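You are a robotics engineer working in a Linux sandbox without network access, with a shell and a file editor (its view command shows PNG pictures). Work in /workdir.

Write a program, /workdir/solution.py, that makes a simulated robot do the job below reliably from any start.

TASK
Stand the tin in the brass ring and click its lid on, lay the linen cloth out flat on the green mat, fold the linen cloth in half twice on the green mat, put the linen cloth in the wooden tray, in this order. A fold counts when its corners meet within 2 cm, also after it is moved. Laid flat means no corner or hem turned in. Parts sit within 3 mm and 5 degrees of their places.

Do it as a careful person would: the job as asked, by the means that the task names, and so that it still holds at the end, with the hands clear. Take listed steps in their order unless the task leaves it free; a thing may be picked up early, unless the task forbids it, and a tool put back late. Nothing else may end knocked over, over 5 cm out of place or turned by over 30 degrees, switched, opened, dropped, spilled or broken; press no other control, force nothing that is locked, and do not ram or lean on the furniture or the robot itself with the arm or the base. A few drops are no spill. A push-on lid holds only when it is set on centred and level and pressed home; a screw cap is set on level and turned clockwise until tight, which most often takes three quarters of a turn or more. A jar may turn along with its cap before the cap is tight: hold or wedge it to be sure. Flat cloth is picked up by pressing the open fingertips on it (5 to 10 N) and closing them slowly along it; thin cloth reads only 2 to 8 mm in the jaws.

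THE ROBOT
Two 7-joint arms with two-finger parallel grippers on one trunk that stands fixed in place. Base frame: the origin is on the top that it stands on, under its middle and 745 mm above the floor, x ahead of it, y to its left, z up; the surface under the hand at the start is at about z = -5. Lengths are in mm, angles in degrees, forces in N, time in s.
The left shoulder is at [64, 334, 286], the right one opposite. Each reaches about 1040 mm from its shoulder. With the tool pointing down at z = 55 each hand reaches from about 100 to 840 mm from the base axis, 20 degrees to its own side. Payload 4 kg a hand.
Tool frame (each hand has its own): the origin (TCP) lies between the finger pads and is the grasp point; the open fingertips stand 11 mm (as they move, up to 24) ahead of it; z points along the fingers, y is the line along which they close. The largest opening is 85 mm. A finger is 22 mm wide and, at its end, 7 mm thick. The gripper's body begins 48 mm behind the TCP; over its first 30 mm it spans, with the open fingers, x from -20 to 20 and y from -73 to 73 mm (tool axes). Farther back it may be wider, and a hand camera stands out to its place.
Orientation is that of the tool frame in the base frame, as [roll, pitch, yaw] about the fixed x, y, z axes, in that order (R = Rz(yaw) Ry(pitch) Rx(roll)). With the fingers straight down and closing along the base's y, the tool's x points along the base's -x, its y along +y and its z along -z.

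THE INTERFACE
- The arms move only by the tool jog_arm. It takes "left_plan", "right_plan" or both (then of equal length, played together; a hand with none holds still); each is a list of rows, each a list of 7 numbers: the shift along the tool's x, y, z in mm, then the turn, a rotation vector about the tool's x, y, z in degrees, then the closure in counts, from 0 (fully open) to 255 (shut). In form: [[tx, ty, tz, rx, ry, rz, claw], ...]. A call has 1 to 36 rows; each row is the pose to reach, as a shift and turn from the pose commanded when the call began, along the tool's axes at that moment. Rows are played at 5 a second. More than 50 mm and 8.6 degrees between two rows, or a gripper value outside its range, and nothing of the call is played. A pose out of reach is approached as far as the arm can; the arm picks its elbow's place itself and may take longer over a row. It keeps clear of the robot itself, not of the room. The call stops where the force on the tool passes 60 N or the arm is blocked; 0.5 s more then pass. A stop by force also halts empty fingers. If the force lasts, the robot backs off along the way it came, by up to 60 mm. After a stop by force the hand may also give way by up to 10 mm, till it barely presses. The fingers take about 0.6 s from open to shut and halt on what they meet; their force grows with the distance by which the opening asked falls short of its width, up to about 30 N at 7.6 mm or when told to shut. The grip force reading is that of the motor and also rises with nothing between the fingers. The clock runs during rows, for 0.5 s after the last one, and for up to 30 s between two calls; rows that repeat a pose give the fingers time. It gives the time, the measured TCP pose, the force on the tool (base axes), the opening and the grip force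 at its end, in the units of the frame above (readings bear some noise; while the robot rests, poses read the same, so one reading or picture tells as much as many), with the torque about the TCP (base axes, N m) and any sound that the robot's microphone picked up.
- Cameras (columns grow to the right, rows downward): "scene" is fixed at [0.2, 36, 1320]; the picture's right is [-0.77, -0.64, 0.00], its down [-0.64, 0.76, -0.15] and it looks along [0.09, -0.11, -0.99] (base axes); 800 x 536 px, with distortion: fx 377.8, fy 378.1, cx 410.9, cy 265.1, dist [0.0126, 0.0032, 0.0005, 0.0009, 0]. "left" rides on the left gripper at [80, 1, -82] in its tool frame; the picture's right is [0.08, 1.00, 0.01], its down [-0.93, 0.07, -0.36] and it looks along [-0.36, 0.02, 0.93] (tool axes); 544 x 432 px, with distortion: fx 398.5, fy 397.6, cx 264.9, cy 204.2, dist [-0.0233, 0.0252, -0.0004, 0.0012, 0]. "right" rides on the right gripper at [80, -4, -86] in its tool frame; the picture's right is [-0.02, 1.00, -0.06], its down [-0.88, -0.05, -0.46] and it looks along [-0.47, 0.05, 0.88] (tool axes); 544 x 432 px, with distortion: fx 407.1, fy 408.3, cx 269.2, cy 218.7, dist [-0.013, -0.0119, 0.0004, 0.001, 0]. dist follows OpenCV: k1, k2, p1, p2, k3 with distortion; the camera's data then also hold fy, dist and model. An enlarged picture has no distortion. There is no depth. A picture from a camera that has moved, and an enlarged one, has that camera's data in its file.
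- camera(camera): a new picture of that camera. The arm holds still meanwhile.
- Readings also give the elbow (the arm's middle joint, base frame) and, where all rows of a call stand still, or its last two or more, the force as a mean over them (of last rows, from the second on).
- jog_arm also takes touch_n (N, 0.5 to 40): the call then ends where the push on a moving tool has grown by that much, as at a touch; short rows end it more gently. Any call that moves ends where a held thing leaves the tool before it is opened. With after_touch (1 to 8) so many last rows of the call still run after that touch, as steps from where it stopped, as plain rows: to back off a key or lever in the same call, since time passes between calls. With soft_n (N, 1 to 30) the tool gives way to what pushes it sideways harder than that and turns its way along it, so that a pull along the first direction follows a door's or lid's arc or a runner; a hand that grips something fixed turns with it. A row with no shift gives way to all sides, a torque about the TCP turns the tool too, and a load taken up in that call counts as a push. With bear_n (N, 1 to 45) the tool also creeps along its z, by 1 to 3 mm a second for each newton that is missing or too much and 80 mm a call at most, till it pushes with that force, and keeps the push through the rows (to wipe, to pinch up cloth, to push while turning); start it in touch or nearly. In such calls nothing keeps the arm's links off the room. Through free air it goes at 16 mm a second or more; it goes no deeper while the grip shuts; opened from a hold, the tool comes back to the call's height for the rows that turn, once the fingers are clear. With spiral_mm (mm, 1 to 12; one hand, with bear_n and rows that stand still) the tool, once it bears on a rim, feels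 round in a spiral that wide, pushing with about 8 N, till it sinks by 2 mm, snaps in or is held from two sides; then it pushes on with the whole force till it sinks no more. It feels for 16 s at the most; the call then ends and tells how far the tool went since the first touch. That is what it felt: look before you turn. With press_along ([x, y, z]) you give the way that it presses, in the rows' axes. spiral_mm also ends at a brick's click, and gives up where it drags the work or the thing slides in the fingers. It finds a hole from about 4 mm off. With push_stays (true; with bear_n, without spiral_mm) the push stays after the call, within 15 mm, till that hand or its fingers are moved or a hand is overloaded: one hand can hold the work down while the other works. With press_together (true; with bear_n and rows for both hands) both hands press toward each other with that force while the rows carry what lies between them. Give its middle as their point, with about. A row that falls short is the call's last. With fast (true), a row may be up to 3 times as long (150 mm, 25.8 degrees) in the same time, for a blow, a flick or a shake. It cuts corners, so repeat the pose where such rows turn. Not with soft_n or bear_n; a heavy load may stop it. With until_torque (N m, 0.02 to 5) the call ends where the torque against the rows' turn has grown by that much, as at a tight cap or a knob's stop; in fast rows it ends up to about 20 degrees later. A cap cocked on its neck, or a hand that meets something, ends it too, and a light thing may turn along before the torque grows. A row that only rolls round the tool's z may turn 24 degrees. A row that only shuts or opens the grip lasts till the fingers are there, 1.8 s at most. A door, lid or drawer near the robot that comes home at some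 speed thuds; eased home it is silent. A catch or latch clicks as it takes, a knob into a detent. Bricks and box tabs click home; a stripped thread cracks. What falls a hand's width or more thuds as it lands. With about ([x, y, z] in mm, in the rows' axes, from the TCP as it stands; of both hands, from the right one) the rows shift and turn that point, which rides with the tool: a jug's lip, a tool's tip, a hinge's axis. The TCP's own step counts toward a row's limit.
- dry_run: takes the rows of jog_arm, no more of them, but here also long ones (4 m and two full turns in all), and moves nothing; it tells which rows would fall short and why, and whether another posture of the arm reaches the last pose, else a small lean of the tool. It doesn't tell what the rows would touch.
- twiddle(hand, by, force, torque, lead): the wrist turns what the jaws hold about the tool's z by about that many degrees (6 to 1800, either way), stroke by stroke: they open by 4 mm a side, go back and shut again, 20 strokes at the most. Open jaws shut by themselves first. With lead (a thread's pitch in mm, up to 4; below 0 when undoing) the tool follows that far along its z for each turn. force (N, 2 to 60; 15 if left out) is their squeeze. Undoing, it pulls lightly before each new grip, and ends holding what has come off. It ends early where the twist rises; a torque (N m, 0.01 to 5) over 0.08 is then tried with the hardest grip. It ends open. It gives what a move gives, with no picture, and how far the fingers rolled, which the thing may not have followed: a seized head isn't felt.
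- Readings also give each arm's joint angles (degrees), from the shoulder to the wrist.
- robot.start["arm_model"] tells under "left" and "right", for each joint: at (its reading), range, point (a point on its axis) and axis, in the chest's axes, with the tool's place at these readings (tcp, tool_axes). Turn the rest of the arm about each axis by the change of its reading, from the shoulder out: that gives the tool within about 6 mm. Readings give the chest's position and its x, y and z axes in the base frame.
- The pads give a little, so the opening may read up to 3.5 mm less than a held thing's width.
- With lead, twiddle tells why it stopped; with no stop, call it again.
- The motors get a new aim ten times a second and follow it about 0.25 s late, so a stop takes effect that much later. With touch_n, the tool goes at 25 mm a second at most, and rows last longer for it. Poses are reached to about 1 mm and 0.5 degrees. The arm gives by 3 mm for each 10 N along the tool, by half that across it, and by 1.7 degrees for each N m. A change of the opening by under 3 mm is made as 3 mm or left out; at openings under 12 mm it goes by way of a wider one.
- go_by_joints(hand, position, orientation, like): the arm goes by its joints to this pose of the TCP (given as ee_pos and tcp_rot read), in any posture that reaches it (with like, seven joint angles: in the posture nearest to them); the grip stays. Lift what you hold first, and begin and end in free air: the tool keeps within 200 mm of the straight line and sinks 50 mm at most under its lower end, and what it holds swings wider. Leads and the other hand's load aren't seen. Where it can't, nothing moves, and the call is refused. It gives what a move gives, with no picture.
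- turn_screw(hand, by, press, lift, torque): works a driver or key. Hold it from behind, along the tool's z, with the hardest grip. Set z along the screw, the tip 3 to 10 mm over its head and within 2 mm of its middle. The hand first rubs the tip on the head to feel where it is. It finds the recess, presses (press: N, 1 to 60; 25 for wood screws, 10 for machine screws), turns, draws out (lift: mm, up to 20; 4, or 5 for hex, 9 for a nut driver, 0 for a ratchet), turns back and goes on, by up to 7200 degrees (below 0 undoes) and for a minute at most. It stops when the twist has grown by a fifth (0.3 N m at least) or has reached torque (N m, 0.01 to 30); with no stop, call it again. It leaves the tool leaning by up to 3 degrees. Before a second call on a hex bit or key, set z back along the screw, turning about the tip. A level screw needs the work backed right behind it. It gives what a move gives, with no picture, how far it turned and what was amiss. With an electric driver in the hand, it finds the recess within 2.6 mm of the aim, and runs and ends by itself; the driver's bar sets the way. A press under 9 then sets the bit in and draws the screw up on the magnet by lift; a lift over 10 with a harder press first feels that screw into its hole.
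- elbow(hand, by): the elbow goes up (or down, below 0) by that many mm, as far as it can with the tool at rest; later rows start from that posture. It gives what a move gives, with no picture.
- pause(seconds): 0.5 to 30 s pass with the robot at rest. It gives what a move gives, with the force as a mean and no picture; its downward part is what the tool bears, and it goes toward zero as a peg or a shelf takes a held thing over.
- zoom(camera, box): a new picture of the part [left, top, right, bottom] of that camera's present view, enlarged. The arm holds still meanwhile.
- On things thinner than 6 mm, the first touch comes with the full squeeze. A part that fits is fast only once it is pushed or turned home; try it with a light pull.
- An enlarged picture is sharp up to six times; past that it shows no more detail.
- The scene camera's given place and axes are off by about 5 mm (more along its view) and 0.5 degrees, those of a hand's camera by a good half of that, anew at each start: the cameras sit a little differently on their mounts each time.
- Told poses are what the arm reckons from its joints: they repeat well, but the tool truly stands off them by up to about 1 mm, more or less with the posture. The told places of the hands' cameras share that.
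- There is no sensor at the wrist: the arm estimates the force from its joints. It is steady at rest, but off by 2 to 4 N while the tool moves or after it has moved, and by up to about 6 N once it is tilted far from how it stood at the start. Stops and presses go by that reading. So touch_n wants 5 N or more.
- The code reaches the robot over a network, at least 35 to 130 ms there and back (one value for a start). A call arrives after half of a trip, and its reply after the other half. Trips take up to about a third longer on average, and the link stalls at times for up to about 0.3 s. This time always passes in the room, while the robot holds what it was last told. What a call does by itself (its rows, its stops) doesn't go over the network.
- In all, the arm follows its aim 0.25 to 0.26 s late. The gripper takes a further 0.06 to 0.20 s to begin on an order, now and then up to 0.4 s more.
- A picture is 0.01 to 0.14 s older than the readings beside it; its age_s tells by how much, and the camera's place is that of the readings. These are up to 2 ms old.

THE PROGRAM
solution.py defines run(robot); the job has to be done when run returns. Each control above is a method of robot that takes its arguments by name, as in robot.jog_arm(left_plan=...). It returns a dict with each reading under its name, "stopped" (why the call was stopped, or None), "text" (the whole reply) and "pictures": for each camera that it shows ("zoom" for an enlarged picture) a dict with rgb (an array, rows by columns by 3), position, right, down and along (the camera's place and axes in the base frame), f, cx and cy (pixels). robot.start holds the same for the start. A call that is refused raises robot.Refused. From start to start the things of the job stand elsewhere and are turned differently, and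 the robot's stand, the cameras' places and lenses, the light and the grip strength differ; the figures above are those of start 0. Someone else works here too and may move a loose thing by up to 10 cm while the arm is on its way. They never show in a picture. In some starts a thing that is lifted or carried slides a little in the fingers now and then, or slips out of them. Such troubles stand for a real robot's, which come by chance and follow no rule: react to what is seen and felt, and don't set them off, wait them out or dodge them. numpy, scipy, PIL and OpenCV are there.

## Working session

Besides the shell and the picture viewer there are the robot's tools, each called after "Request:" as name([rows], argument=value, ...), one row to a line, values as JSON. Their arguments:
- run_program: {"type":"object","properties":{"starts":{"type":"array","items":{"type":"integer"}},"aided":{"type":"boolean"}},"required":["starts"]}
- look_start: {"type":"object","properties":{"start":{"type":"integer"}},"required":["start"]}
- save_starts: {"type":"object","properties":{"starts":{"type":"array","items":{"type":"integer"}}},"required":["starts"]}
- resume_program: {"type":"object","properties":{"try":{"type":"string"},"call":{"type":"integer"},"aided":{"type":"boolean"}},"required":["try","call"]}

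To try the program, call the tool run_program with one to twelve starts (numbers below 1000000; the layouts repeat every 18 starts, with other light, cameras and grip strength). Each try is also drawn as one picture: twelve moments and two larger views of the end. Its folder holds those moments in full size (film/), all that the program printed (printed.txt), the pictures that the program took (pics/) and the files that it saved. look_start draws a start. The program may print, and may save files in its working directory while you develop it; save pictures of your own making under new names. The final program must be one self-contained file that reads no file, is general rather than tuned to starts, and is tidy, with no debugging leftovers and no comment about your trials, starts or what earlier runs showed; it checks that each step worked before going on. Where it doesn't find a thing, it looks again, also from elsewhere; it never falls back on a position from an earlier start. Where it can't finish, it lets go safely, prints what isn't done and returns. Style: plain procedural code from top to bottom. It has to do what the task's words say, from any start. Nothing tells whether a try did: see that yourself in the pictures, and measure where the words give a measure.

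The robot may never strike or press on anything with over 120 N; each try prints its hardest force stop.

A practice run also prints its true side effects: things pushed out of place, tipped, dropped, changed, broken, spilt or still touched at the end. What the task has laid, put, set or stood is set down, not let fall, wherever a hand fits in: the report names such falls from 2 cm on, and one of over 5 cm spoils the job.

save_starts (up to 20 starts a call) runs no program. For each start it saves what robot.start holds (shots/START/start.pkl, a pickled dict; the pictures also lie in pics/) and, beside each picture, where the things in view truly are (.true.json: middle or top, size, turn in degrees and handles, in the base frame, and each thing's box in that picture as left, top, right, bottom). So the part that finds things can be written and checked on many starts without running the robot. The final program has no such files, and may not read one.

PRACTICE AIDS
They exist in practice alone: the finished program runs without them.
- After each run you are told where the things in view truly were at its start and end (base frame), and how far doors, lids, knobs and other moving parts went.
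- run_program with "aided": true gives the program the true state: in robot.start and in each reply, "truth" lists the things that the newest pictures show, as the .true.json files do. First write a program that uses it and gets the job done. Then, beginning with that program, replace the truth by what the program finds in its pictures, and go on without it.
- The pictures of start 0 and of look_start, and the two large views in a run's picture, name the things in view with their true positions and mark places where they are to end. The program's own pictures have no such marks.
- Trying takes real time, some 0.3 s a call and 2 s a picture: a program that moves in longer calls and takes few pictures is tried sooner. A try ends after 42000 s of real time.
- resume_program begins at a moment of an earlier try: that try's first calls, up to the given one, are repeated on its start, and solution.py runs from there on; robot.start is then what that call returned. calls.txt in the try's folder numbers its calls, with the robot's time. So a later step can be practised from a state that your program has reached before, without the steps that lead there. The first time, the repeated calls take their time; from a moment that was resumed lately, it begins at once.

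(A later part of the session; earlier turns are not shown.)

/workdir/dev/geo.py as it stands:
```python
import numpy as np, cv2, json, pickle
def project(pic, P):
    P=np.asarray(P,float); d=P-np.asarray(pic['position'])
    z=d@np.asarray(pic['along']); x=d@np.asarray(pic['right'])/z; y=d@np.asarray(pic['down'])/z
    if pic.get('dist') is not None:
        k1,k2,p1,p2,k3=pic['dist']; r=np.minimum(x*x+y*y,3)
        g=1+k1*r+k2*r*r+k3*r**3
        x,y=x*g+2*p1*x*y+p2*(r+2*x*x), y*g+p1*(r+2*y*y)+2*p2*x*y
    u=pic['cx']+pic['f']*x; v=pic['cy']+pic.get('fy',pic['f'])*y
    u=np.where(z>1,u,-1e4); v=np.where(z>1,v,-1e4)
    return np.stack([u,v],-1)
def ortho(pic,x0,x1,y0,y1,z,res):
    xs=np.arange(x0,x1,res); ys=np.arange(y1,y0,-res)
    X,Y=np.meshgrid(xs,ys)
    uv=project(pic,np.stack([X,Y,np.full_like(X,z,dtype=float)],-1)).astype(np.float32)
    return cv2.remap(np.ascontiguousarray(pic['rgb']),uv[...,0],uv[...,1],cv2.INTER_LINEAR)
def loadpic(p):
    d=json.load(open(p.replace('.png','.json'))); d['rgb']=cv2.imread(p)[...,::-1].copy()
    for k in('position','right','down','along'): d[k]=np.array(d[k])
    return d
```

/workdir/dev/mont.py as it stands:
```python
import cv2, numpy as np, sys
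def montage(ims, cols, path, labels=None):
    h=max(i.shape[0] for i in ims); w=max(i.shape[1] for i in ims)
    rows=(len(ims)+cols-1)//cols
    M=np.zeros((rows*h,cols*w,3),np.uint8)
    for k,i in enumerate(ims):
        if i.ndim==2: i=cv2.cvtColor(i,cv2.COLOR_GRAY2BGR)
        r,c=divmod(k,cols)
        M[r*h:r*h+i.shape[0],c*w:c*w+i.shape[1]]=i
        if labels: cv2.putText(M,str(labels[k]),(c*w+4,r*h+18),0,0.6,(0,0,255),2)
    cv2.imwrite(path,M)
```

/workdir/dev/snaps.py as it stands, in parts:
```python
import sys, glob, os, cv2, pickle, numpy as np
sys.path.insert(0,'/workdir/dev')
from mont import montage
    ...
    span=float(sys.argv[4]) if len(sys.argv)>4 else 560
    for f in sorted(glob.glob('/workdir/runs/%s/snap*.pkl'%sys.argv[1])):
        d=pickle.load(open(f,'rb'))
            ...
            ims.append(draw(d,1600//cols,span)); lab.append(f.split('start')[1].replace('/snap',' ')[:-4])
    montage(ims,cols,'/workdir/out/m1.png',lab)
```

Request:
run_program(starts=[18,19,20,21,22,24,26,27,28,31,34,35], aided=true)

```text
start 18: the program ran to its end; ended at 48 s after 20 calls; force stops 0; side effects: none; picture: runs/020_start18/film.png
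truly, at the start (base frame, mm): wooden tray middle [666.0, -292.0, 7.0], turned 144.0 degrees; wax tin middle [653.0, -318.0, 16.0], turned 144.0 degrees; tin lid middle [590.0, -261.0, 7.0], turned 144.0 degrees; linen cloth middle [444.0, -433.0, 14.0], its own corners [[457.0, -403.0, -5.0], [445.0, -303.0, 8.0], [365.0, -499.0, -5.0], [478.0, -511.0, -5.0]], 28% lying open; green mat top [101.0, -75.0, -5.0], turned 139.0 degrees; wooden tray top [635.0, -269.0, 1.0], turned 144.0 degrees; letter i block middle [655.0, -537.0, 6.0], turned 164.0 degrees
truly, at the end (base frame, mm): wooden tray middle [666.0, -292.0, 7.0], turned 144.0 degrees; wax tin middle [653.0, -318.0, 16.0], turned 144.0 degrees; tin lid middle [590.0, -261.0, 7.0], turned 144.0 degrees; linen cloth middle [444.0, -433.0, 14.0], its own corners [[457.0, -403.0, -5.0], [445.0, -303.0, 8.0], [365.0, -499.0, -5.0], [478.0, -511.0, -5.0]], 28% lying open; green mat top [101.0, -75.0, -5.0], turned 139.0 degrees; wooden tray top [635.0, -269.0, 1.0], turned 144.0 degrees; star block middle [728.0, -530.0, 6.0], turned 172.0 degrees; letter i block middle [655.0, -537.0, 6.0], turned 164.0 degrees; letter b block middle [808.0, -588.0, 6.0], turned 155.0 degrees; wooden reglet middle [666.0, -614.0, 6.0], turned 139.0 degrees; metal furniture bar middle [660.0, -664.0, 6.0], turned 141.0 degrees

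start 19: the program crashed; ended at 17 s after 6 calls; force stops 0; side effects: none; picture: runs/020_start19/film.png
truly, at the start (base frame, mm): wooden tray middle [588.0, -295.0, 5.0], turned 134.0 degrees; wax tin middle [569.0, -322.0, 15.0], turned 134.0 degrees; tin lid middle [515.0, -250.0, 5.0], turned 134.0 degrees; linen cloth middle [435.0, -511.0, 15.0], its own corners [[452.0, -484.0, -7.0], [450.0, -386.0, -3.0], [346.0, -565.0, -7.0], [467.0, -602.0, 3.0]], 27% lying open; wooden tray top [559.0, -266.0, -1.0], turned 134.0 degrees; letter i block middle [555.0, -537.0, 4.0], turned 110.0 degrees; metal furniture bar middle [499.0, -657.0, 3.0], turned 127.0 degrees; spring quoin middle [433.0, -676.0, 10.0], turned 157.0 degrees; wooden reglet middle [589.0, -638.0, 3.0], turned 151.0 degrees; star block middle [652.0, -540.0, 3.0], turned 112.0 degrees; letter b block middle [704.0, -621.0, 4.0], turned 157.0 degrees; type chase middle [703.0, -791.0, 5.0], turned 146.0 degrees
truly, at the end (base frame, mm): wooden tray middle [588.0, -295.0, 5.0], turned 134.0 degrees; wax tin middle [569.0, -322.0, 15.0], turned 134.0 degrees; tin lid middle [515.0, -250.0, 5.0], turned 134.0 degrees; linen cloth middle [435.0, -511.0, 15.0], its own corners [[452.0, -484.0, -7.0], [450.0, -386.0, -3.0], [346.0, -565.0, -7.0], [467.0, -602.0, 3.0]], 27% lying open; wooden tray top [559.0, -266.0, -1.0], turned 134.0 degrees; spring quoin middle [433.0, -676.0, 10.0], turned 157.0 degrees; metal furniture bar middle [499.0, -657.0, 3.0], turned 127.0 degrees; letter i block middle [555.0, -537.0, 4.0], turned 110.0 degrees; wooden reglet middle [589.0, -638.0, 3.0], turned 151.0 degrees; star block middle [652.0, -540.0, 3.0], turned 112.0 degrees
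Traceback (most recent call last):
  File "solution.py", line 585, in run
    frame(); T = S['last']['truth'] + T0
    ~~~~~^^
  File "solution.py", line 358, in frame
    u = dirv(m['yaw']); v = dirv(m['yaw'] - 90)
             ~^^^^^^^
TypeError: 'NoneType' object is not subscriptable

start 20: the program ran to its end; ended at 48 s after 20 calls; force stops 0; side effects: none; picture: runs/020_start20/film.png
truly, at the start (base frame, mm): wooden tray middle [629.0, -328.0, 6.0], turned 125.0 degrees; wax tin middle [607.0, -351.0, 16.0], turned 125.0 degrees; tin lid middle [564.0, -272.0, 6.0], turned 125.0 degrees; linen cloth middle [491.0, -532.0, 14.0], its own corners [[518.0, -520.0, -6.0], [517.0, -413.0, 9.0], [377.0, -573.0, -6.0], [513.0, -598.0, -6.0]], 25% lying open; green mat top [139.0, -99.0, -7.0], turned 132.0 degrees; wooden tray top [606.0, -294.0, 0.0], turned 125.0 degrees; letter i block middle [626.0, -632.0, 4.0], turned 113.0 degrees; metal furniture bar middle [547.0, -702.0, 4.0], turned 148.0 degrees; star block middle [717.0, -612.0, 5.0], turned 105.0 degrees; wooden reglet middle [659.0, -722.0, 3.0], turned 111.0 degrees; spring quoin middle [534.0, -799.0, 11.0], turned 86.0 degrees; letter b block middle [749.0, -675.0, 5.0], turned 112.0 degrees
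truly, at the end (base frame, mm): wooden tray middle [629.0, -328.0, 6.0], turned 125.0 degrees; wax tin middle [607.0, -351.0, 16.0], turned 125.0 degrees; tin lid middle [564.0, -272.0, 6.0], turned 125.0 degrees; linen cloth middle [491.0, -532.0, 14.0], its own corners [[518.0, -520.0, -6.0], [517.0, -413.0, 9.0], [377.0, -573.0, -6.0], [513.0, -598.0, -6.0]], 25% lying open; green mat top [139.0, -99.0, -7.0], turned 132.0 degrees; wooden tray top [606.0, -294.0, 0.0], turned 125.0 degrees; star block middle [717.0, -612.0, 5.0], turned 105.0 degrees; letter i block middle [626.0, -632.0, 4.0], turned 113.0 degrees; letter b block middle [749.0, -675.0, 5.0], turned 112.0 degrees; metal furniture bar middle [547.0, -702.0, 4.0], turned 148.0 degrees; wooden reglet middle [659.0, -722.0, 3.0], turned 111.0 degrees

start 21: the program crashed; ended at 37 s after 18 calls; force stops 0; side effects: none; picture: runs/020_start21/film.png
truly, at the start (base frame, mm): wooden tray middle [683.0, -161.0, 8.0], turned 149.0 degrees; wax tin middle [672.0, -189.0, 17.0], turned 149.0 degrees; tin lid middle [604.0, -136.0, 8.0], turned 149.0 degrees; linen cloth middle [493.0, -361.0, 17.0], its own corners [[508.0, -340.0, -4.0], [500.0, -236.0, 10.0], [395.0, -400.0, -4.0], [558.0, -458.0, -4.0]], 27% lying open; green mat top [123.0, -26.0, -4.0], turned 145.0 degrees; wooden tray top [650.0, -141.0, 2.0], turned 149.0 degrees; letter i block middle [726.0, -385.0, 7.0], turned 137.0 degrees; wooden reglet middle [724.0, -490.0, 5.0], turned 164.0 degrees; spring quoin middle [674.0, -645.0, 13.0], turned 141.0 degrees
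truly, at the end (base frame, mm): wooden tray middle [683.0, -161.0, 8.0], turned 149.0 degrees; wax tin middle [672.0, -189.0, 17.0], turned 149.0 degrees; tin lid middle [604.0, -136.0, 8.0], turned 149.0 degrees; linen cloth middle [493.0, -361.0, 17.0], its own corners [[508.0, -340.0, -4.0], [500.0, -236.0, 10.0], [395.0, -400.0, -4.0], [558.0, -458.0, -4.0]], 27% lying open; green mat top [123.0, -26.0, -4.0], turned 145.0 degrees; wooden tray top [650.0, -141.0, 2.0], turned 149.0 degrees; letter i block middle [726.0, -385.0, 7.0], turned 137.0 degrees; star block middle [781.0, -446.0, 7.0], turned 145.0 degrees; wooden reglet middle [724.0, -490.0, 5.0], turned 164.0 degrees; letter b block middle [867.0, -473.0, 7.0], turned 119.0 degrees; metal furniture bar middle [745.0, -566.0, 6.0], turned 147.0 degrees; spring quoin middle [674.0, -645.0, 13.0], turned 141.0 degrees
Traceback (most recent call last):
  File "solution.py", line 599, in run
    jump('right', view_pose('right', tin['centre'], 260, yaw)); snap('right', 'close'); brief('close', 'right')
    ~~~~^^^^^^^^^^^^^^^^^^^^^^^^^^^^^^^^^^^^^^^^^^^^^^^^^^^^^^
  File "solution.py", line 215, in jump
    r = note(S['robot'].go_by_joints(hand=h, position=[float(x) for x in q[:3]], orientation=[float(x) for x in Rot.from_matrix(tool_axes(q)).as_euler('xyz', degrees=True)], like=[float(x) for x in posture(h, q)]))
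                                                                                                                                                                                                      ~~~~~~~^^^^^^
TypeError: 'NoneType' object is not iterable

start 22: the program ran to its end; ended at 47 s after 20 calls; force stops 0; side effects: none; picture: runs/020_start22/film.png
truly, at the start (base frame, mm): wooden tray middle [644.0, -445.0, 6.0], turned 128.0 degrees; wax tin middle [623.0, -469.0, 16.0], turned 128.0 degrees; tin lid middle [576.0, -392.0, 6.0], turned 128.0 degrees; linen cloth middle [450.0, -635.0, 16.0], its own corners [[475.0, -615.0, -6.0], [486.0, -520.0, 1.0], [343.0, -680.0, -6.0], [489.0, -713.0, -6.0]], 25% lying open; green mat top [128.0, -130.0, -6.0], turned 129.0 degrees; wooden tray top [619.0, -413.0, 0.0], turned 128.0 degrees; letter i block middle [558.0, -634.0, 5.0], turned 102.0 degrees; metal furniture bar middle [517.0, -777.0, 4.0], turned 118.0 degrees; star block middle [663.0, -690.0, 4.0], turned 137.0 degrees; wooden reglet middle [627.0, -798.0, 4.0], turned 130.0 degrees; spring quoin middle [460.0, -862.0, 10.0], turned 130.0 degrees; letter b block middle [721.0, -819.0, 5.0], turned 104.0 degrees
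truly, at the end (base frame, mm): wooden tray middle [644.0, -445.0, 6.0], turned 128.0 degrees; wax tin middle [623.0, -469.0, 16.0], turned 128.0 degrees; tin lid middle [576.0, -392.0, 6.0], turned 128.0 degrees; linen cloth middle [450.0, -635.0, 16.0], its own corners [[475.0, -615.0, -6.0], [486.0, -520.0, 1.0], [343.0, -680.0, -6.0], [489.0, -713.0, -6.0]], 25% lying open; green mat top [128.0, -130.0, -6.0], turned 129.0 degrees; wooden tray top [619.0, -413.0, 0.0], turned 128.0 degrees; letter i block middle [558.0, -634.0, 5.0], turned 102.0 degrees; star block middle [663.0, -690.0, 4.0], turned 137.0 degrees; wooden reglet middle [627.0, -798.0, 4.0], turned 130.0 degrees; metal furniture bar middle [517.0, -777.0, 4.0], turned 118.0 degrees; letter b block middle [721.0, -819.0, 5.0], turned 104.0 degrees

start 24: the program crashed; ended at 36 s after 18 calls; force stops 0; side effects: none; picture: runs/020_start24/film.png
truly, at the start (base frame, mm): wooden tray middle [743.0, -280.0, 4.0], turned 138.0 degrees; wax tin middle [726.0, -307.0, 13.0], turned 138.0 degrees; tin lid middle [669.0, -240.0, 4.0], turned 138.0 degrees; linen cloth middle [573.0, -529.0, 10.0], its own corners [[606.0, -514.0, -8.0], [633.0, -403.0, 8.0], [483.0, -568.0, -8.0], [584.0, -673.0, -8.0]], 30% lying open; green mat top [176.0, -103.0, -8.0], turned 142.0 degrees; wooden tray top [714.0, -254.0, -2.0], turned 138.0 degrees; spring quoin middle [683.0, -696.0, 9.0], turned 113.0 degrees
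truly, at the end (base frame, mm): wooden tray middle [743.0, -280.0, 4.0], turned 138.0 degrees; wax tin middle [726.0, -307.0, 13.0], turned 138.0 degrees; tin lid middle [669.0, -240.0, 4.0], turned 138.0 degrees; linen cloth middle [573.0, -529.0, 10.0], its own corners [[606.0, -514.0, -8.0], [633.0, -403.0, 8.0], [483.0, -568.0, -8.0], [584.0, -673.0, -8.0]], 30% lying open; green mat top [176.0, -103.0, -8.0], turned 142.0 degrees; wooden tray top [714.0, -254.0, -2.0], turned 138.0 degrees; star block middle [806.0, -513.0, 4.0], turned -166.0 degrees; wooden reglet middle [749.0, -591.0, 2.0], turned 148.0 degrees; letter b block middle [906.0, -573.0, 3.0], turned 110.0 degrees; spring quoin middle [683.0, -696.0, 9.0], turned 113.0 degrees
Traceback (most recent call last):
  File "solution.py", line 599, in run
    jump('right', view_pose('right', tin['centre'], 260, yaw)); snap('right', 'close'); brief('close', 'right')
    ~~~~^^^^^^^^^^^^^^^^^^^^^^^^^^^^^^^^^^^^^^^^^^^^^^^^^^^^^^
  File "solution.py", line 215, in jump
    r = note(S['robot'].go_by_joints(hand=h, position=[float(x) for x in q[:3]], orientation=[float(x) for x in Rot.from_matrix(tool_axes(q)).as_euler('xyz', degrees=True)], like=[float(x) for x in posture(h, q)]))
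                                                                                                                                                                                                      ~~~~~~~^^^^^^
TypeError: 'NoneType' object is not iterable

start 26: the program ran to its end; ended at 49 s after 20 calls; force stops 0; side effects: none; picture: runs/020_start26/film.png
truly, at the start (base frame, mm): wooden tray middle [542.0, -462.0, 7.0], turned 127.0 degrees; wax tin middle [521.0, -484.0, 16.0], turned 127.0 degrees; tin lid middle [478.0, -411.0, 7.0], turned 127.0 degrees; linen cloth middle [301.0, -586.0, 16.0], its own corners [[329.0, -569.0, -4.0], [347.0, -467.0, 3.0], [199.0, -608.0, -4.0], [257.0, -715.0, -4.0]], 31% lying open; wooden tray top [518.0, -432.0, 2.0], turned 127.0 degrees; letter i block middle [512.0, -685.0, 6.0], turned 83.0 degrees
truly, at the end (base frame, mm): wooden tray middle [542.0, -462.0, 7.0], turned 127.0 degrees; wax tin middle [521.0, -484.0, 16.0], turned 127.0 degrees; tin lid middle [478.0, -411.0, 7.0], turned 127.0 degrees; linen cloth middle [301.0, -586.0, 16.0], its own corners [[329.0, -569.0, -4.0], [347.0, -467.0, 3.0], [199.0, -608.0, -4.0], [257.0, -715.0, -4.0]], 31% lying open; green mat top [81.0, -131.0, -5.0], turned 123.0 degrees; wooden tray top [518.0, -432.0, 2.0], turned 127.0 degrees; letter i block middle [512.0, -685.0, 6.0], turned 83.0 degrees; star block middle [597.0, -746.0, 8.0], turned 101.0 degrees; letter b block middle [624.0, -810.0, 7.0], turned 102.0 degrees; wooden reglet middle [528.0, -824.0, 6.0], turned 87.0 degrees; metal furniture bar middle [440.0, -854.0, 5.0], turned 121.0 degrees

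start 27: the program ran to its end; ended at 50 s after 20 calls; force stops 0; side effects: none; picture: runs/020_start27/film.png
truly, at the start (base frame, mm): wooden tray middle [582.0, -451.0, 11.0], turned 124.0 degrees; wax tin middle [560.0, -472.0, 20.0], turned 124.0 degrees; tin lid middle [521.0, -396.0, 11.0], turned 124.0 degrees; linen cloth middle [359.0, -578.0, 18.0], its own corners [[376.0, -556.0, -1.0], [399.0, -478.0, -1.0], [245.0, -593.0, -1.0], [384.0, -677.0, -1.0]], 26% lying open; green mat top [123.0, -92.0, -1.0], turned 121.0 degrees; wooden tray top [561.0, -419.0, 5.0], turned 124.0 degrees; letter i block middle [476.0, -680.0, 10.0], turned 83.0 degrees; star block middle [549.0, -692.0, 10.0], turned 92.0 degrees; wooden reglet middle [507.0, -782.0, 10.0], turned 116.0 degrees; metal furniture bar middle [422.0, -813.0, 10.0], turned 107.0 degrees; spring quoin middle [363.0, -858.0, 17.0], turned 81.0 degrees
truly, at the end (base frame, mm): wooden tray middle [582.0, -451.0, 11.0], turned 124.0 degrees; wax tin middle [560.0, -472.0, 20.0], turned 124.0 degrees; tin lid middle [521.0, -396.0, 11.0], turned 124.0 degrees; linen cloth middle [359.0, -578.0, 18.0], its own corners [[376.0, -556.0, -1.0], [399.0, -478.0, -1.0], [245.0, -593.0, -1.0], [384.0, -677.0, -1.0]], 26% lying open; green mat top [123.0, -92.0, -1.0], turned 121.0 degrees; wooden tray top [561.0, -419.0, 5.0], turned 124.0 degrees; star block middle [549.0, -692.0, 10.0], turned 92.0 degrees; letter b block middle [625.0, -787.0, 10.0], turned 94.0 degrees; wooden reglet middle [507.0, -782.0, 10.0], turned 116.0 degrees; metal furniture bar middle [422.0, -813.0, 10.0], turned 107.0 degrees

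start 28: the program ran to its end; ended at 52 s after 20 calls; force stops 0; side effects: none; picture: runs/020_start28/film.png
truly, at the start (base frame, mm): wooden tray middle [495.0, -425.0, 12.0], turned 128.0 degrees; wax tin middle [474.0, -448.0, 21.0], turned 128.0 degrees; tin lid middle [428.0, -372.0, 12.0], turned 128.0 degrees; linen cloth middle [252.0, -601.0, 22.0], its own corners [[280.0, -612.0, 0.0], [328.0, -510.0, 14.0], [151.0, -623.0, 0.0], [274.0, -681.0, 0.0]], 23% lying open; green mat top [24.0, -88.0, -1.0], turned 123.0 degrees; wooden tray top [471.0, -393.0, 6.0], turned 128.0 degrees; letter i block middle [406.0, -661.0, 11.0], turned 155.0 degrees; star block middle [502.0, -705.0, 11.0], turned 101.0 degrees; wooden reglet middle [387.0, -721.0, 9.0], turned 147.0 degrees; spring quoin middle [308.0, -780.0, 17.0], turned 109.0 degrees
truly, at the end (base frame, mm): wooden tray middle [495.0, -425.0, 12.0], turned 128.0 degrees; wax tin middle [474.0, -448.0, 21.0], turned 128.0 degrees; tin lid middle [428.0, -372.0, 12.0], turned 128.0 degrees; linen cloth middle [252.0, -601.0, 22.0], its own corners [[280.0, -612.0, 0.0], [328.0, -510.0, 14.0], [151.0, -623.0, 0.0], [274.0, -681.0, 0.0]], 23% lying open; green mat top [24.0, -88.0, -1.0], turned 123.0 degrees; wooden tray top [471.0, -393.0, 6.0], turned 128.0 degrees; letter i block middle [406.0, -661.0, 11.0], turned 155.0 degrees; star block middle [502.0, -705.0, 11.0], turned 101.0 degrees; wooden reglet middle [387.0, -721.0, 9.0], turned 147.0 degrees; letter b block middle [507.0, -820.0, 12.0], turned 145.0 degrees

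start 31: the program ran to its end; ended at 48 s after 20 calls; force stops 0; side effects: none; picture: runs/020_start31/film.png
truly, at the start (base frame, mm): wooden tray middle [533.0, -450.0, 11.0], turned 120.0 degrees; wax tin middle [508.0, -470.0, 21.0], turned 120.0 degrees; tin lid middle [472.0, -388.0, 11.0], turned 120.0 degrees; linen cloth middle [267.0, -613.0, 18.0], its own corners [[292.0, -585.0, -1.0], [297.0, -495.0, 13.0], [195.0, -688.0, -1.0], [305.0, -673.0, -1.0]], 26% lying open; green mat top [61.0, -109.0, -1.0], turned 123.0 degrees; wooden tray top [512.0, -415.0, 5.0], turned 120.0 degrees; letter i block middle [490.0, -692.0, 10.0], turned 132.0 degrees; wooden reglet middle [451.0, -752.0, 8.0], turned 112.0 degrees; star block middle [572.0, -707.0, 10.0], turned 111.0 degrees; metal furniture bar middle [420.0, -824.0, 8.0], turned 122.0 degrees; letter b block middle [598.0, -797.0, 11.0], turned 86.0 degrees; spring quoin middle [354.0, -862.0, 16.0], turned 117.0 degrees
truly, at the end (base frame, mm): wooden tray middle [533.0, -450.0, 11.0], turned 120.0 degrees; wax tin middle [508.0, -470.0, 21.0], turned 120.0 degrees; tin lid middle [472.0, -388.0, 11.0], turned 120.0 degrees; linen cloth middle [267.0, -613.0, 18.0], its own corners [[292.0, -585.0, -1.0], [297.0, -495.0, 13.0], [195.0, -688.0, -1.0], [305.0, -673.0, -1.0]], 26% lying open; green mat top [61.0, -109.0, -1.0], turned 123.0 degrees; wooden tray top [512.0, -415.0, 5.0], turned 120.0 degrees; star block middle [572.0, -707.0, 10.0], turned 111.0 degrees; wooden reglet middle [451.0, -752.0, 8.0], turned 112.0 degrees; letter b block middle [598.0, -797.0, 11.0], turned 86.0 degrees; metal furniture bar middle [420.0, -824.0, 8.0], turned 122.0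 degrees

start 34: the program crashed; ended at 36 s after 18 calls; force stops 0; side effects: none; picture: runs/020_start34/film.png
truly, at the start (base frame, mm): wooden tray middle [658.0, -556.0, 3.0], turned 125.0 degrees; wax tin middle [636.0, -577.0, 12.0], turned 125.0 degrees; tin lid middle [595.0, -501.0, 3.0], turned 125.0 degrees; linen cloth middle [443.0, -681.0, 11.0], its own corners [[457.0, -765.0, -7.0], [475.0, -554.0, -9.0], [439.0, -618.0, -9.0], [463.0, -734.0, -9.0]], 25% lying open; green mat top [127.0, -156.0, -9.0], turned 125.0 degrees; wooden tray top [636.0, -524.0, -3.0], turned 125.0 degrees; letter i block middle [528.0, -686.0, 2.0], turned 136.0 degrees; star block middle [592.0, -784.0, 3.0], turned 109.0 degrees; wooden reglet middle [553.0, -828.0, 0.0], turned 112.0 degrees; metal furniture bar middle [493.0, -852.0, 1.0], turned 120.0 degrees; spring quoin middle [408.0, -848.0, 8.0], turned 72.0 degrees; letter b block middle [661.0, -817.0, 2.0], turned 145.0 degrees
truly, at the end (base frame, mm): wooden tray middle [658.0, -556.0, 3.0], turned 125.0 degrees; wax tin middle [636.0, -577.0, 12.0], turned 125.0 degrees; tin lid middle [595.0, -501.0, 3.0], turned 125.0 degrees; linen cloth middle [443.0, -681.0, 11.0], its own corners [[457.0, -765.0, -7.0], [475.0, -554.0, -9.0], [439.0, -618.0, -9.0], [463.0, -734.0, -9.0]], 25% lying open; green mat top [127.0, -156.0, -9.0], turned 125.0 degrees; wooden tray top [636.0, -524.0, -3.0], turned 125.0 degrees; letter i block middle [528.0, -686.0, 2.0], turned 136.0 degrees; star block middle [592.0, -784.0, 3.0], turned 109.0 degrees; letter b block middle [661.0, -817.0, 2.0], turned 145.0 degrees; wooden reglet middle [553.0, -828.0, 0.0], turned 112.0 degrees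; metal furniture bar middle [493.0, -852.0, 1.0], turned 120.0 degrees
Traceback (most recent call last):
  File "solution.py", line 599, in run
    jump('right', view_pose('right', tin['centre'], 260, yaw)); snap('right', 'close'); brief('close', 'right')
    ~~~~^^^^^^^^^^^^^^^^^^^^^^^^^^^^^^^^^^^^^^^^^^^^^^^^^^^^^^
  File "solution.py", line 215, in jump
    r = note(S['robot'].go_by_joints(hand=h, position=[float(x) for x in q[:3]], orientation=[float(x) for x in Rot.from_matrix(tool_axes(q)).as_euler('xyz', degrees=True)], like=[float(x) for x in posture(h, q)]))
                                                                                                                                                                                                      ~~~~~~~^^^^^^
TypeError: 'NoneType' object is not iterable

start 35: the program ran to its end; ended at 51 s after 20 calls; force stops 0; side effects: none; picture: runs/020_start35/film.png
truly, at the start (base frame, mm): wooden tray middle [558.0, -339.0, 8.0], turned 97.0 degrees; wax tin middle [530.0, -347.0, 16.0], turned 97.0 degrees; tin lid middle [529.0, -266.0, 8.0], turned 97.0 degrees; linen cloth middle [250.0, -366.0, 13.0], its own corners [[288.0, -373.0, -3.0], [365.0, -292.0, 9.0], [125.0, -330.0, -3.0], [171.0, -448.0, -3.0]], 29% lying open; green mat top [240.0, 153.0, -4.0], turned 102.0 degrees; wooden tray top [553.0, -303.0, 2.0], turned 97.0 degrees; star block middle [501.0, -634.0, 8.0], turned 142.0 degrees; letter i block middle [409.0, -547.0, 8.0], turned 110.0 degrees; wooden reglet middle [385.0, -665.0, 6.0], turned 86.0 degrees; letter b block middle [437.0, -705.0, 7.0], turned 108.0 degrees; metal furniture bar middle [311.0, -607.0, 6.0], turned 95.0 degrees;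 spring quoin middle [230.0, -630.0, 12.0], turned 75.0 degrees; type chase middle [454.0, -876.0, 7.0], turned 91.0 degrees
truly, at the end (base frame, mm): wooden tray middle [558.0, -339.0, 8.0], turned 97.0 degrees; wax tin middle [530.0, -347.0, 16.0], turned 97.0 degrees; tin lid middle [529.0, -266.0, 8.0], turned 97.0 degrees; linen cloth middle [250.0, -366.0, 13.0], its own corners [[288.0, -373.0, -3.0], [365.0, -292.0, 9.0], [125.0, -330.0, -3.0], [171.0, -448.0, -3.0]], 29% lying open; green mat top [240.0, 153.0, -4.0], turned 102.0 degrees; wooden tray top [553.0, -303.0, 2.0], turned 97.0 degrees; letter i block middle [409.0, -547.0, 8.0], turned 110.0 degrees; star block middle [501.0, -634.0, 8.0], turned 142.0 degrees; metal furniture bar middle [311.0, -607.0, 6.0], turned 95.0 degrees; wooden reglet middle [385.0, -665.0, 6.0], turned 86.0 degrees; letter b block middle [437.0, -705.0, 7.0], turned 108.0 degrees
```

```bash
cd /workdir; cat runs/020_start35/log.txt; grep -h "z0\|refus\|jump" runs/020*/log.txt | tr '\n' ';'; cat dev/snaps.py; cat > dev/raw.py <<'E'
import sys, glob, pickle, cv2, os
sys.path.insert(0,'/workdir/dev')
from mont import montage
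pat,tags,cols=sys.argv[1],sys.argv[2].split(','),int(sys.argv[3]); sl=slice(*[int(x) if x else None for x in (sys.argv[4] if len(sys.argv)>4 else ':').split(':')])
ims=[];lab=[]
for f in sorted(glob.glob('/workdir/runs/'+pat+'/snap*.pkl')):
    d=pickle.load(open(f,'rb'))
    if d['tag'] in tags or tags==['*']:
        i=d['pic']['rgb'][...,::-1]; W=1600//cols
        ims.append(cv2.resize(i,(W,i.shape[0]*W//i.shape[1]),interpolation=cv2.INTER_AREA)); lab.append(f.split('start')[1].replace('/snap',' ')[:-4]+' '+d['tag'])
montage(ims[sl],cols,'/workdir/out/m1.png',lab[sl])
E
python3 dev/raw.py '020*' tray,heap 6
```

```text
frame 102.0 606.5659128712305 -295.6073621899621
touch r t 25.1 rt 18 [434.0, -86.8, 20.0, 200.0, -0.1, 0.2, 255.0] F [1.2, 0.2, 0.4] w 0.0 17.6 J [32, 42, -1, 106, 1, 31, -14]
z0 -4.0 24.0
press r t 26.5 rt 19 [434.1, -86.7, 20.0, 200.0, -0.1, 0.2, 255.0] F [0.3, -0.4, 4.3] w 0.0 17.8 J [32, 42, -1, 106, 1, 31, -14]
z0 -4.0 24.0
heap r t 31.7 rt 24 [208.6, -340.8, 356.2, 146.9, 16.0, -10.2, 0.0] F [0.2, 1.3, -0.2] w 84.8 0.0 J [36, -34, 1, 122, 18, 86, -69]
tray r t 37.1 rt 28 [510.4, -350.6, 315.9, 191.9, 18.2, 3.9, 0.0] F [0.7, 0.5, -0.2] w 84.8 0.1 J [-6, 8, 1, 100, -8, 55, 22]
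close r t 39.5 rt 30 [482.5, -358.7, 155.3, 191.9, 18.3, 4.0, 0.0] F [1.1, -0.3, 0.6] w 84.8 0.2 J [-10, 17, -2, 122, -15, 24, 34]
close r t 50.8 rt 38 [577.2, -335.5, 156.4, 12.3, -18.3, -3.8, 0.0] F [1.3, -0.8, -2.6] w 84.8 0.1 J [2, 50, 1, 61, 2, 88, -169]
z0 -5.0 24.1;z0 -5.0 24.1;z0 -7.0 23.9;z0 -7.0 23.9;z0 -4.0 23.6;z0 -4.0 23.6;z0 -6.0 23.4;z0 -6.0 23.3;z0 -8.0 23.5;z0 -8.0 23.5;z0 -5.0 24.2;z0 -5.0 24.2;z0 -1.0 23.7;z0 -1.0 23.7;z0 -1.0 24.1;z0 -1.0 24.0;z0 -1.0 23.6;z0 -1.0 23.5;z0 -9.0 23.3;z0 -9.0 23.3;z0 -4.0 24.0;z0 -4.0 24.0;import sys, glob, os, cv2, pickle, numpy as np
sys.path.insert(0,'/workdir/dev')
from mont import montage
from geo import *
def corners(d):
    for t in d['last'].get('truth',[]):
        if t['name']=='linen cloth': return np.array(t['own_corners']), t
    return None, None
def draw(d, size=320, span=560):
    C,t=corners(d); pic=d['pic']
    c=np.array(t['centre']) if t else np.array([330,-110])
    res=span/size; x0,y1=c[0]-span/2,c[1]+span/2
    o=ortho(pic,x0,x0+span,y1-span,y1,d['S']['z0'],res/2)[...,::-1].copy()
    o=cv2.resize(o,(size,size),interpolation=cv2.INTER_AREA)
    if C is not None:
        for k,p in enumerate(C):
            P=pic['position']; p=P+(p-P)*(P[2]-d['S']['z0'])/(P[2]-p[2])
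            cv2.circle(o,(int((p[0]-x0)/res),int((y1-p[1])/res)),4,[(0,0,255),(0,200,255),(255,0,255),(255,0,0)][k],1)
    return o
if __name__=='__main__':
    tags=sys.argv[2].split(','); cols=int(sys.argv[3]); ims=[];lab=[]
    span=float(sys.argv[4]) if len(sys.argv)>4 else 560
    for f in sorted(glob.glob('/workdir/runs/%s/snap*.pkl'%sys.argv[1])):
        d=pickle.load(open(f,'rb'))
        if d['tag'] in tags:
            ims.append(draw(d,1600//cols,span)); lab.append(f.split('start')[1].replace('/snap',' ')[:-4])
    montage(ims,cols,'/workdir/out/m1.png',lab)
```

View /workdir/out/m1.png

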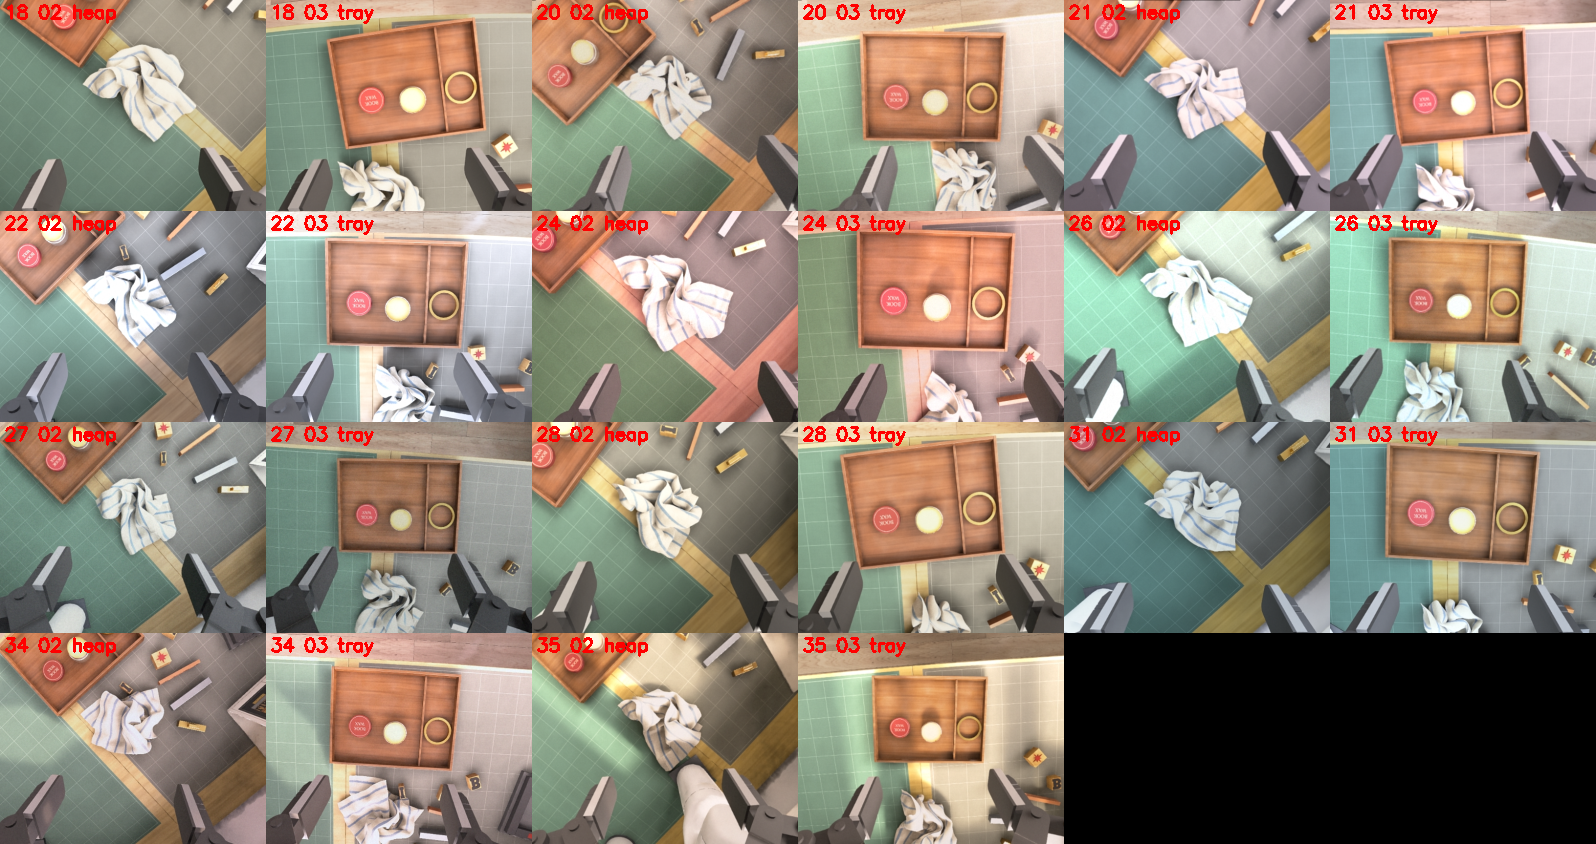

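```bash
cd /workdir; python3 dev/raw.py '020*' close 3 0:6
```

```text
(no output)
```

View /workdir/out/m1.png

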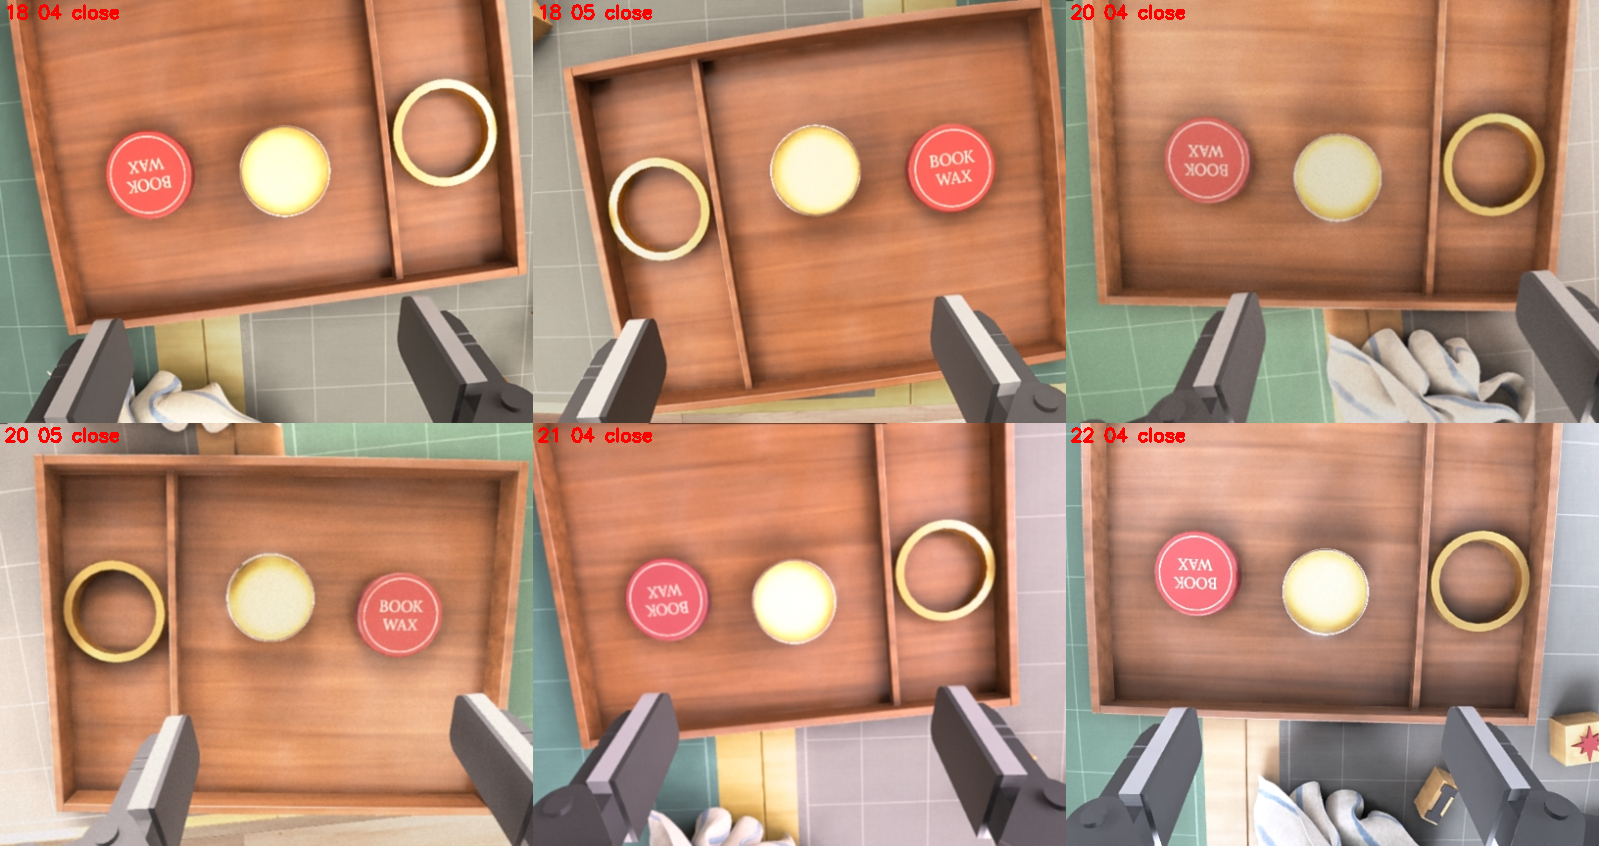

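```bash
cd /workdir
python3 dev/raw.py '020*' scene 4
```

```text
(no output)
```

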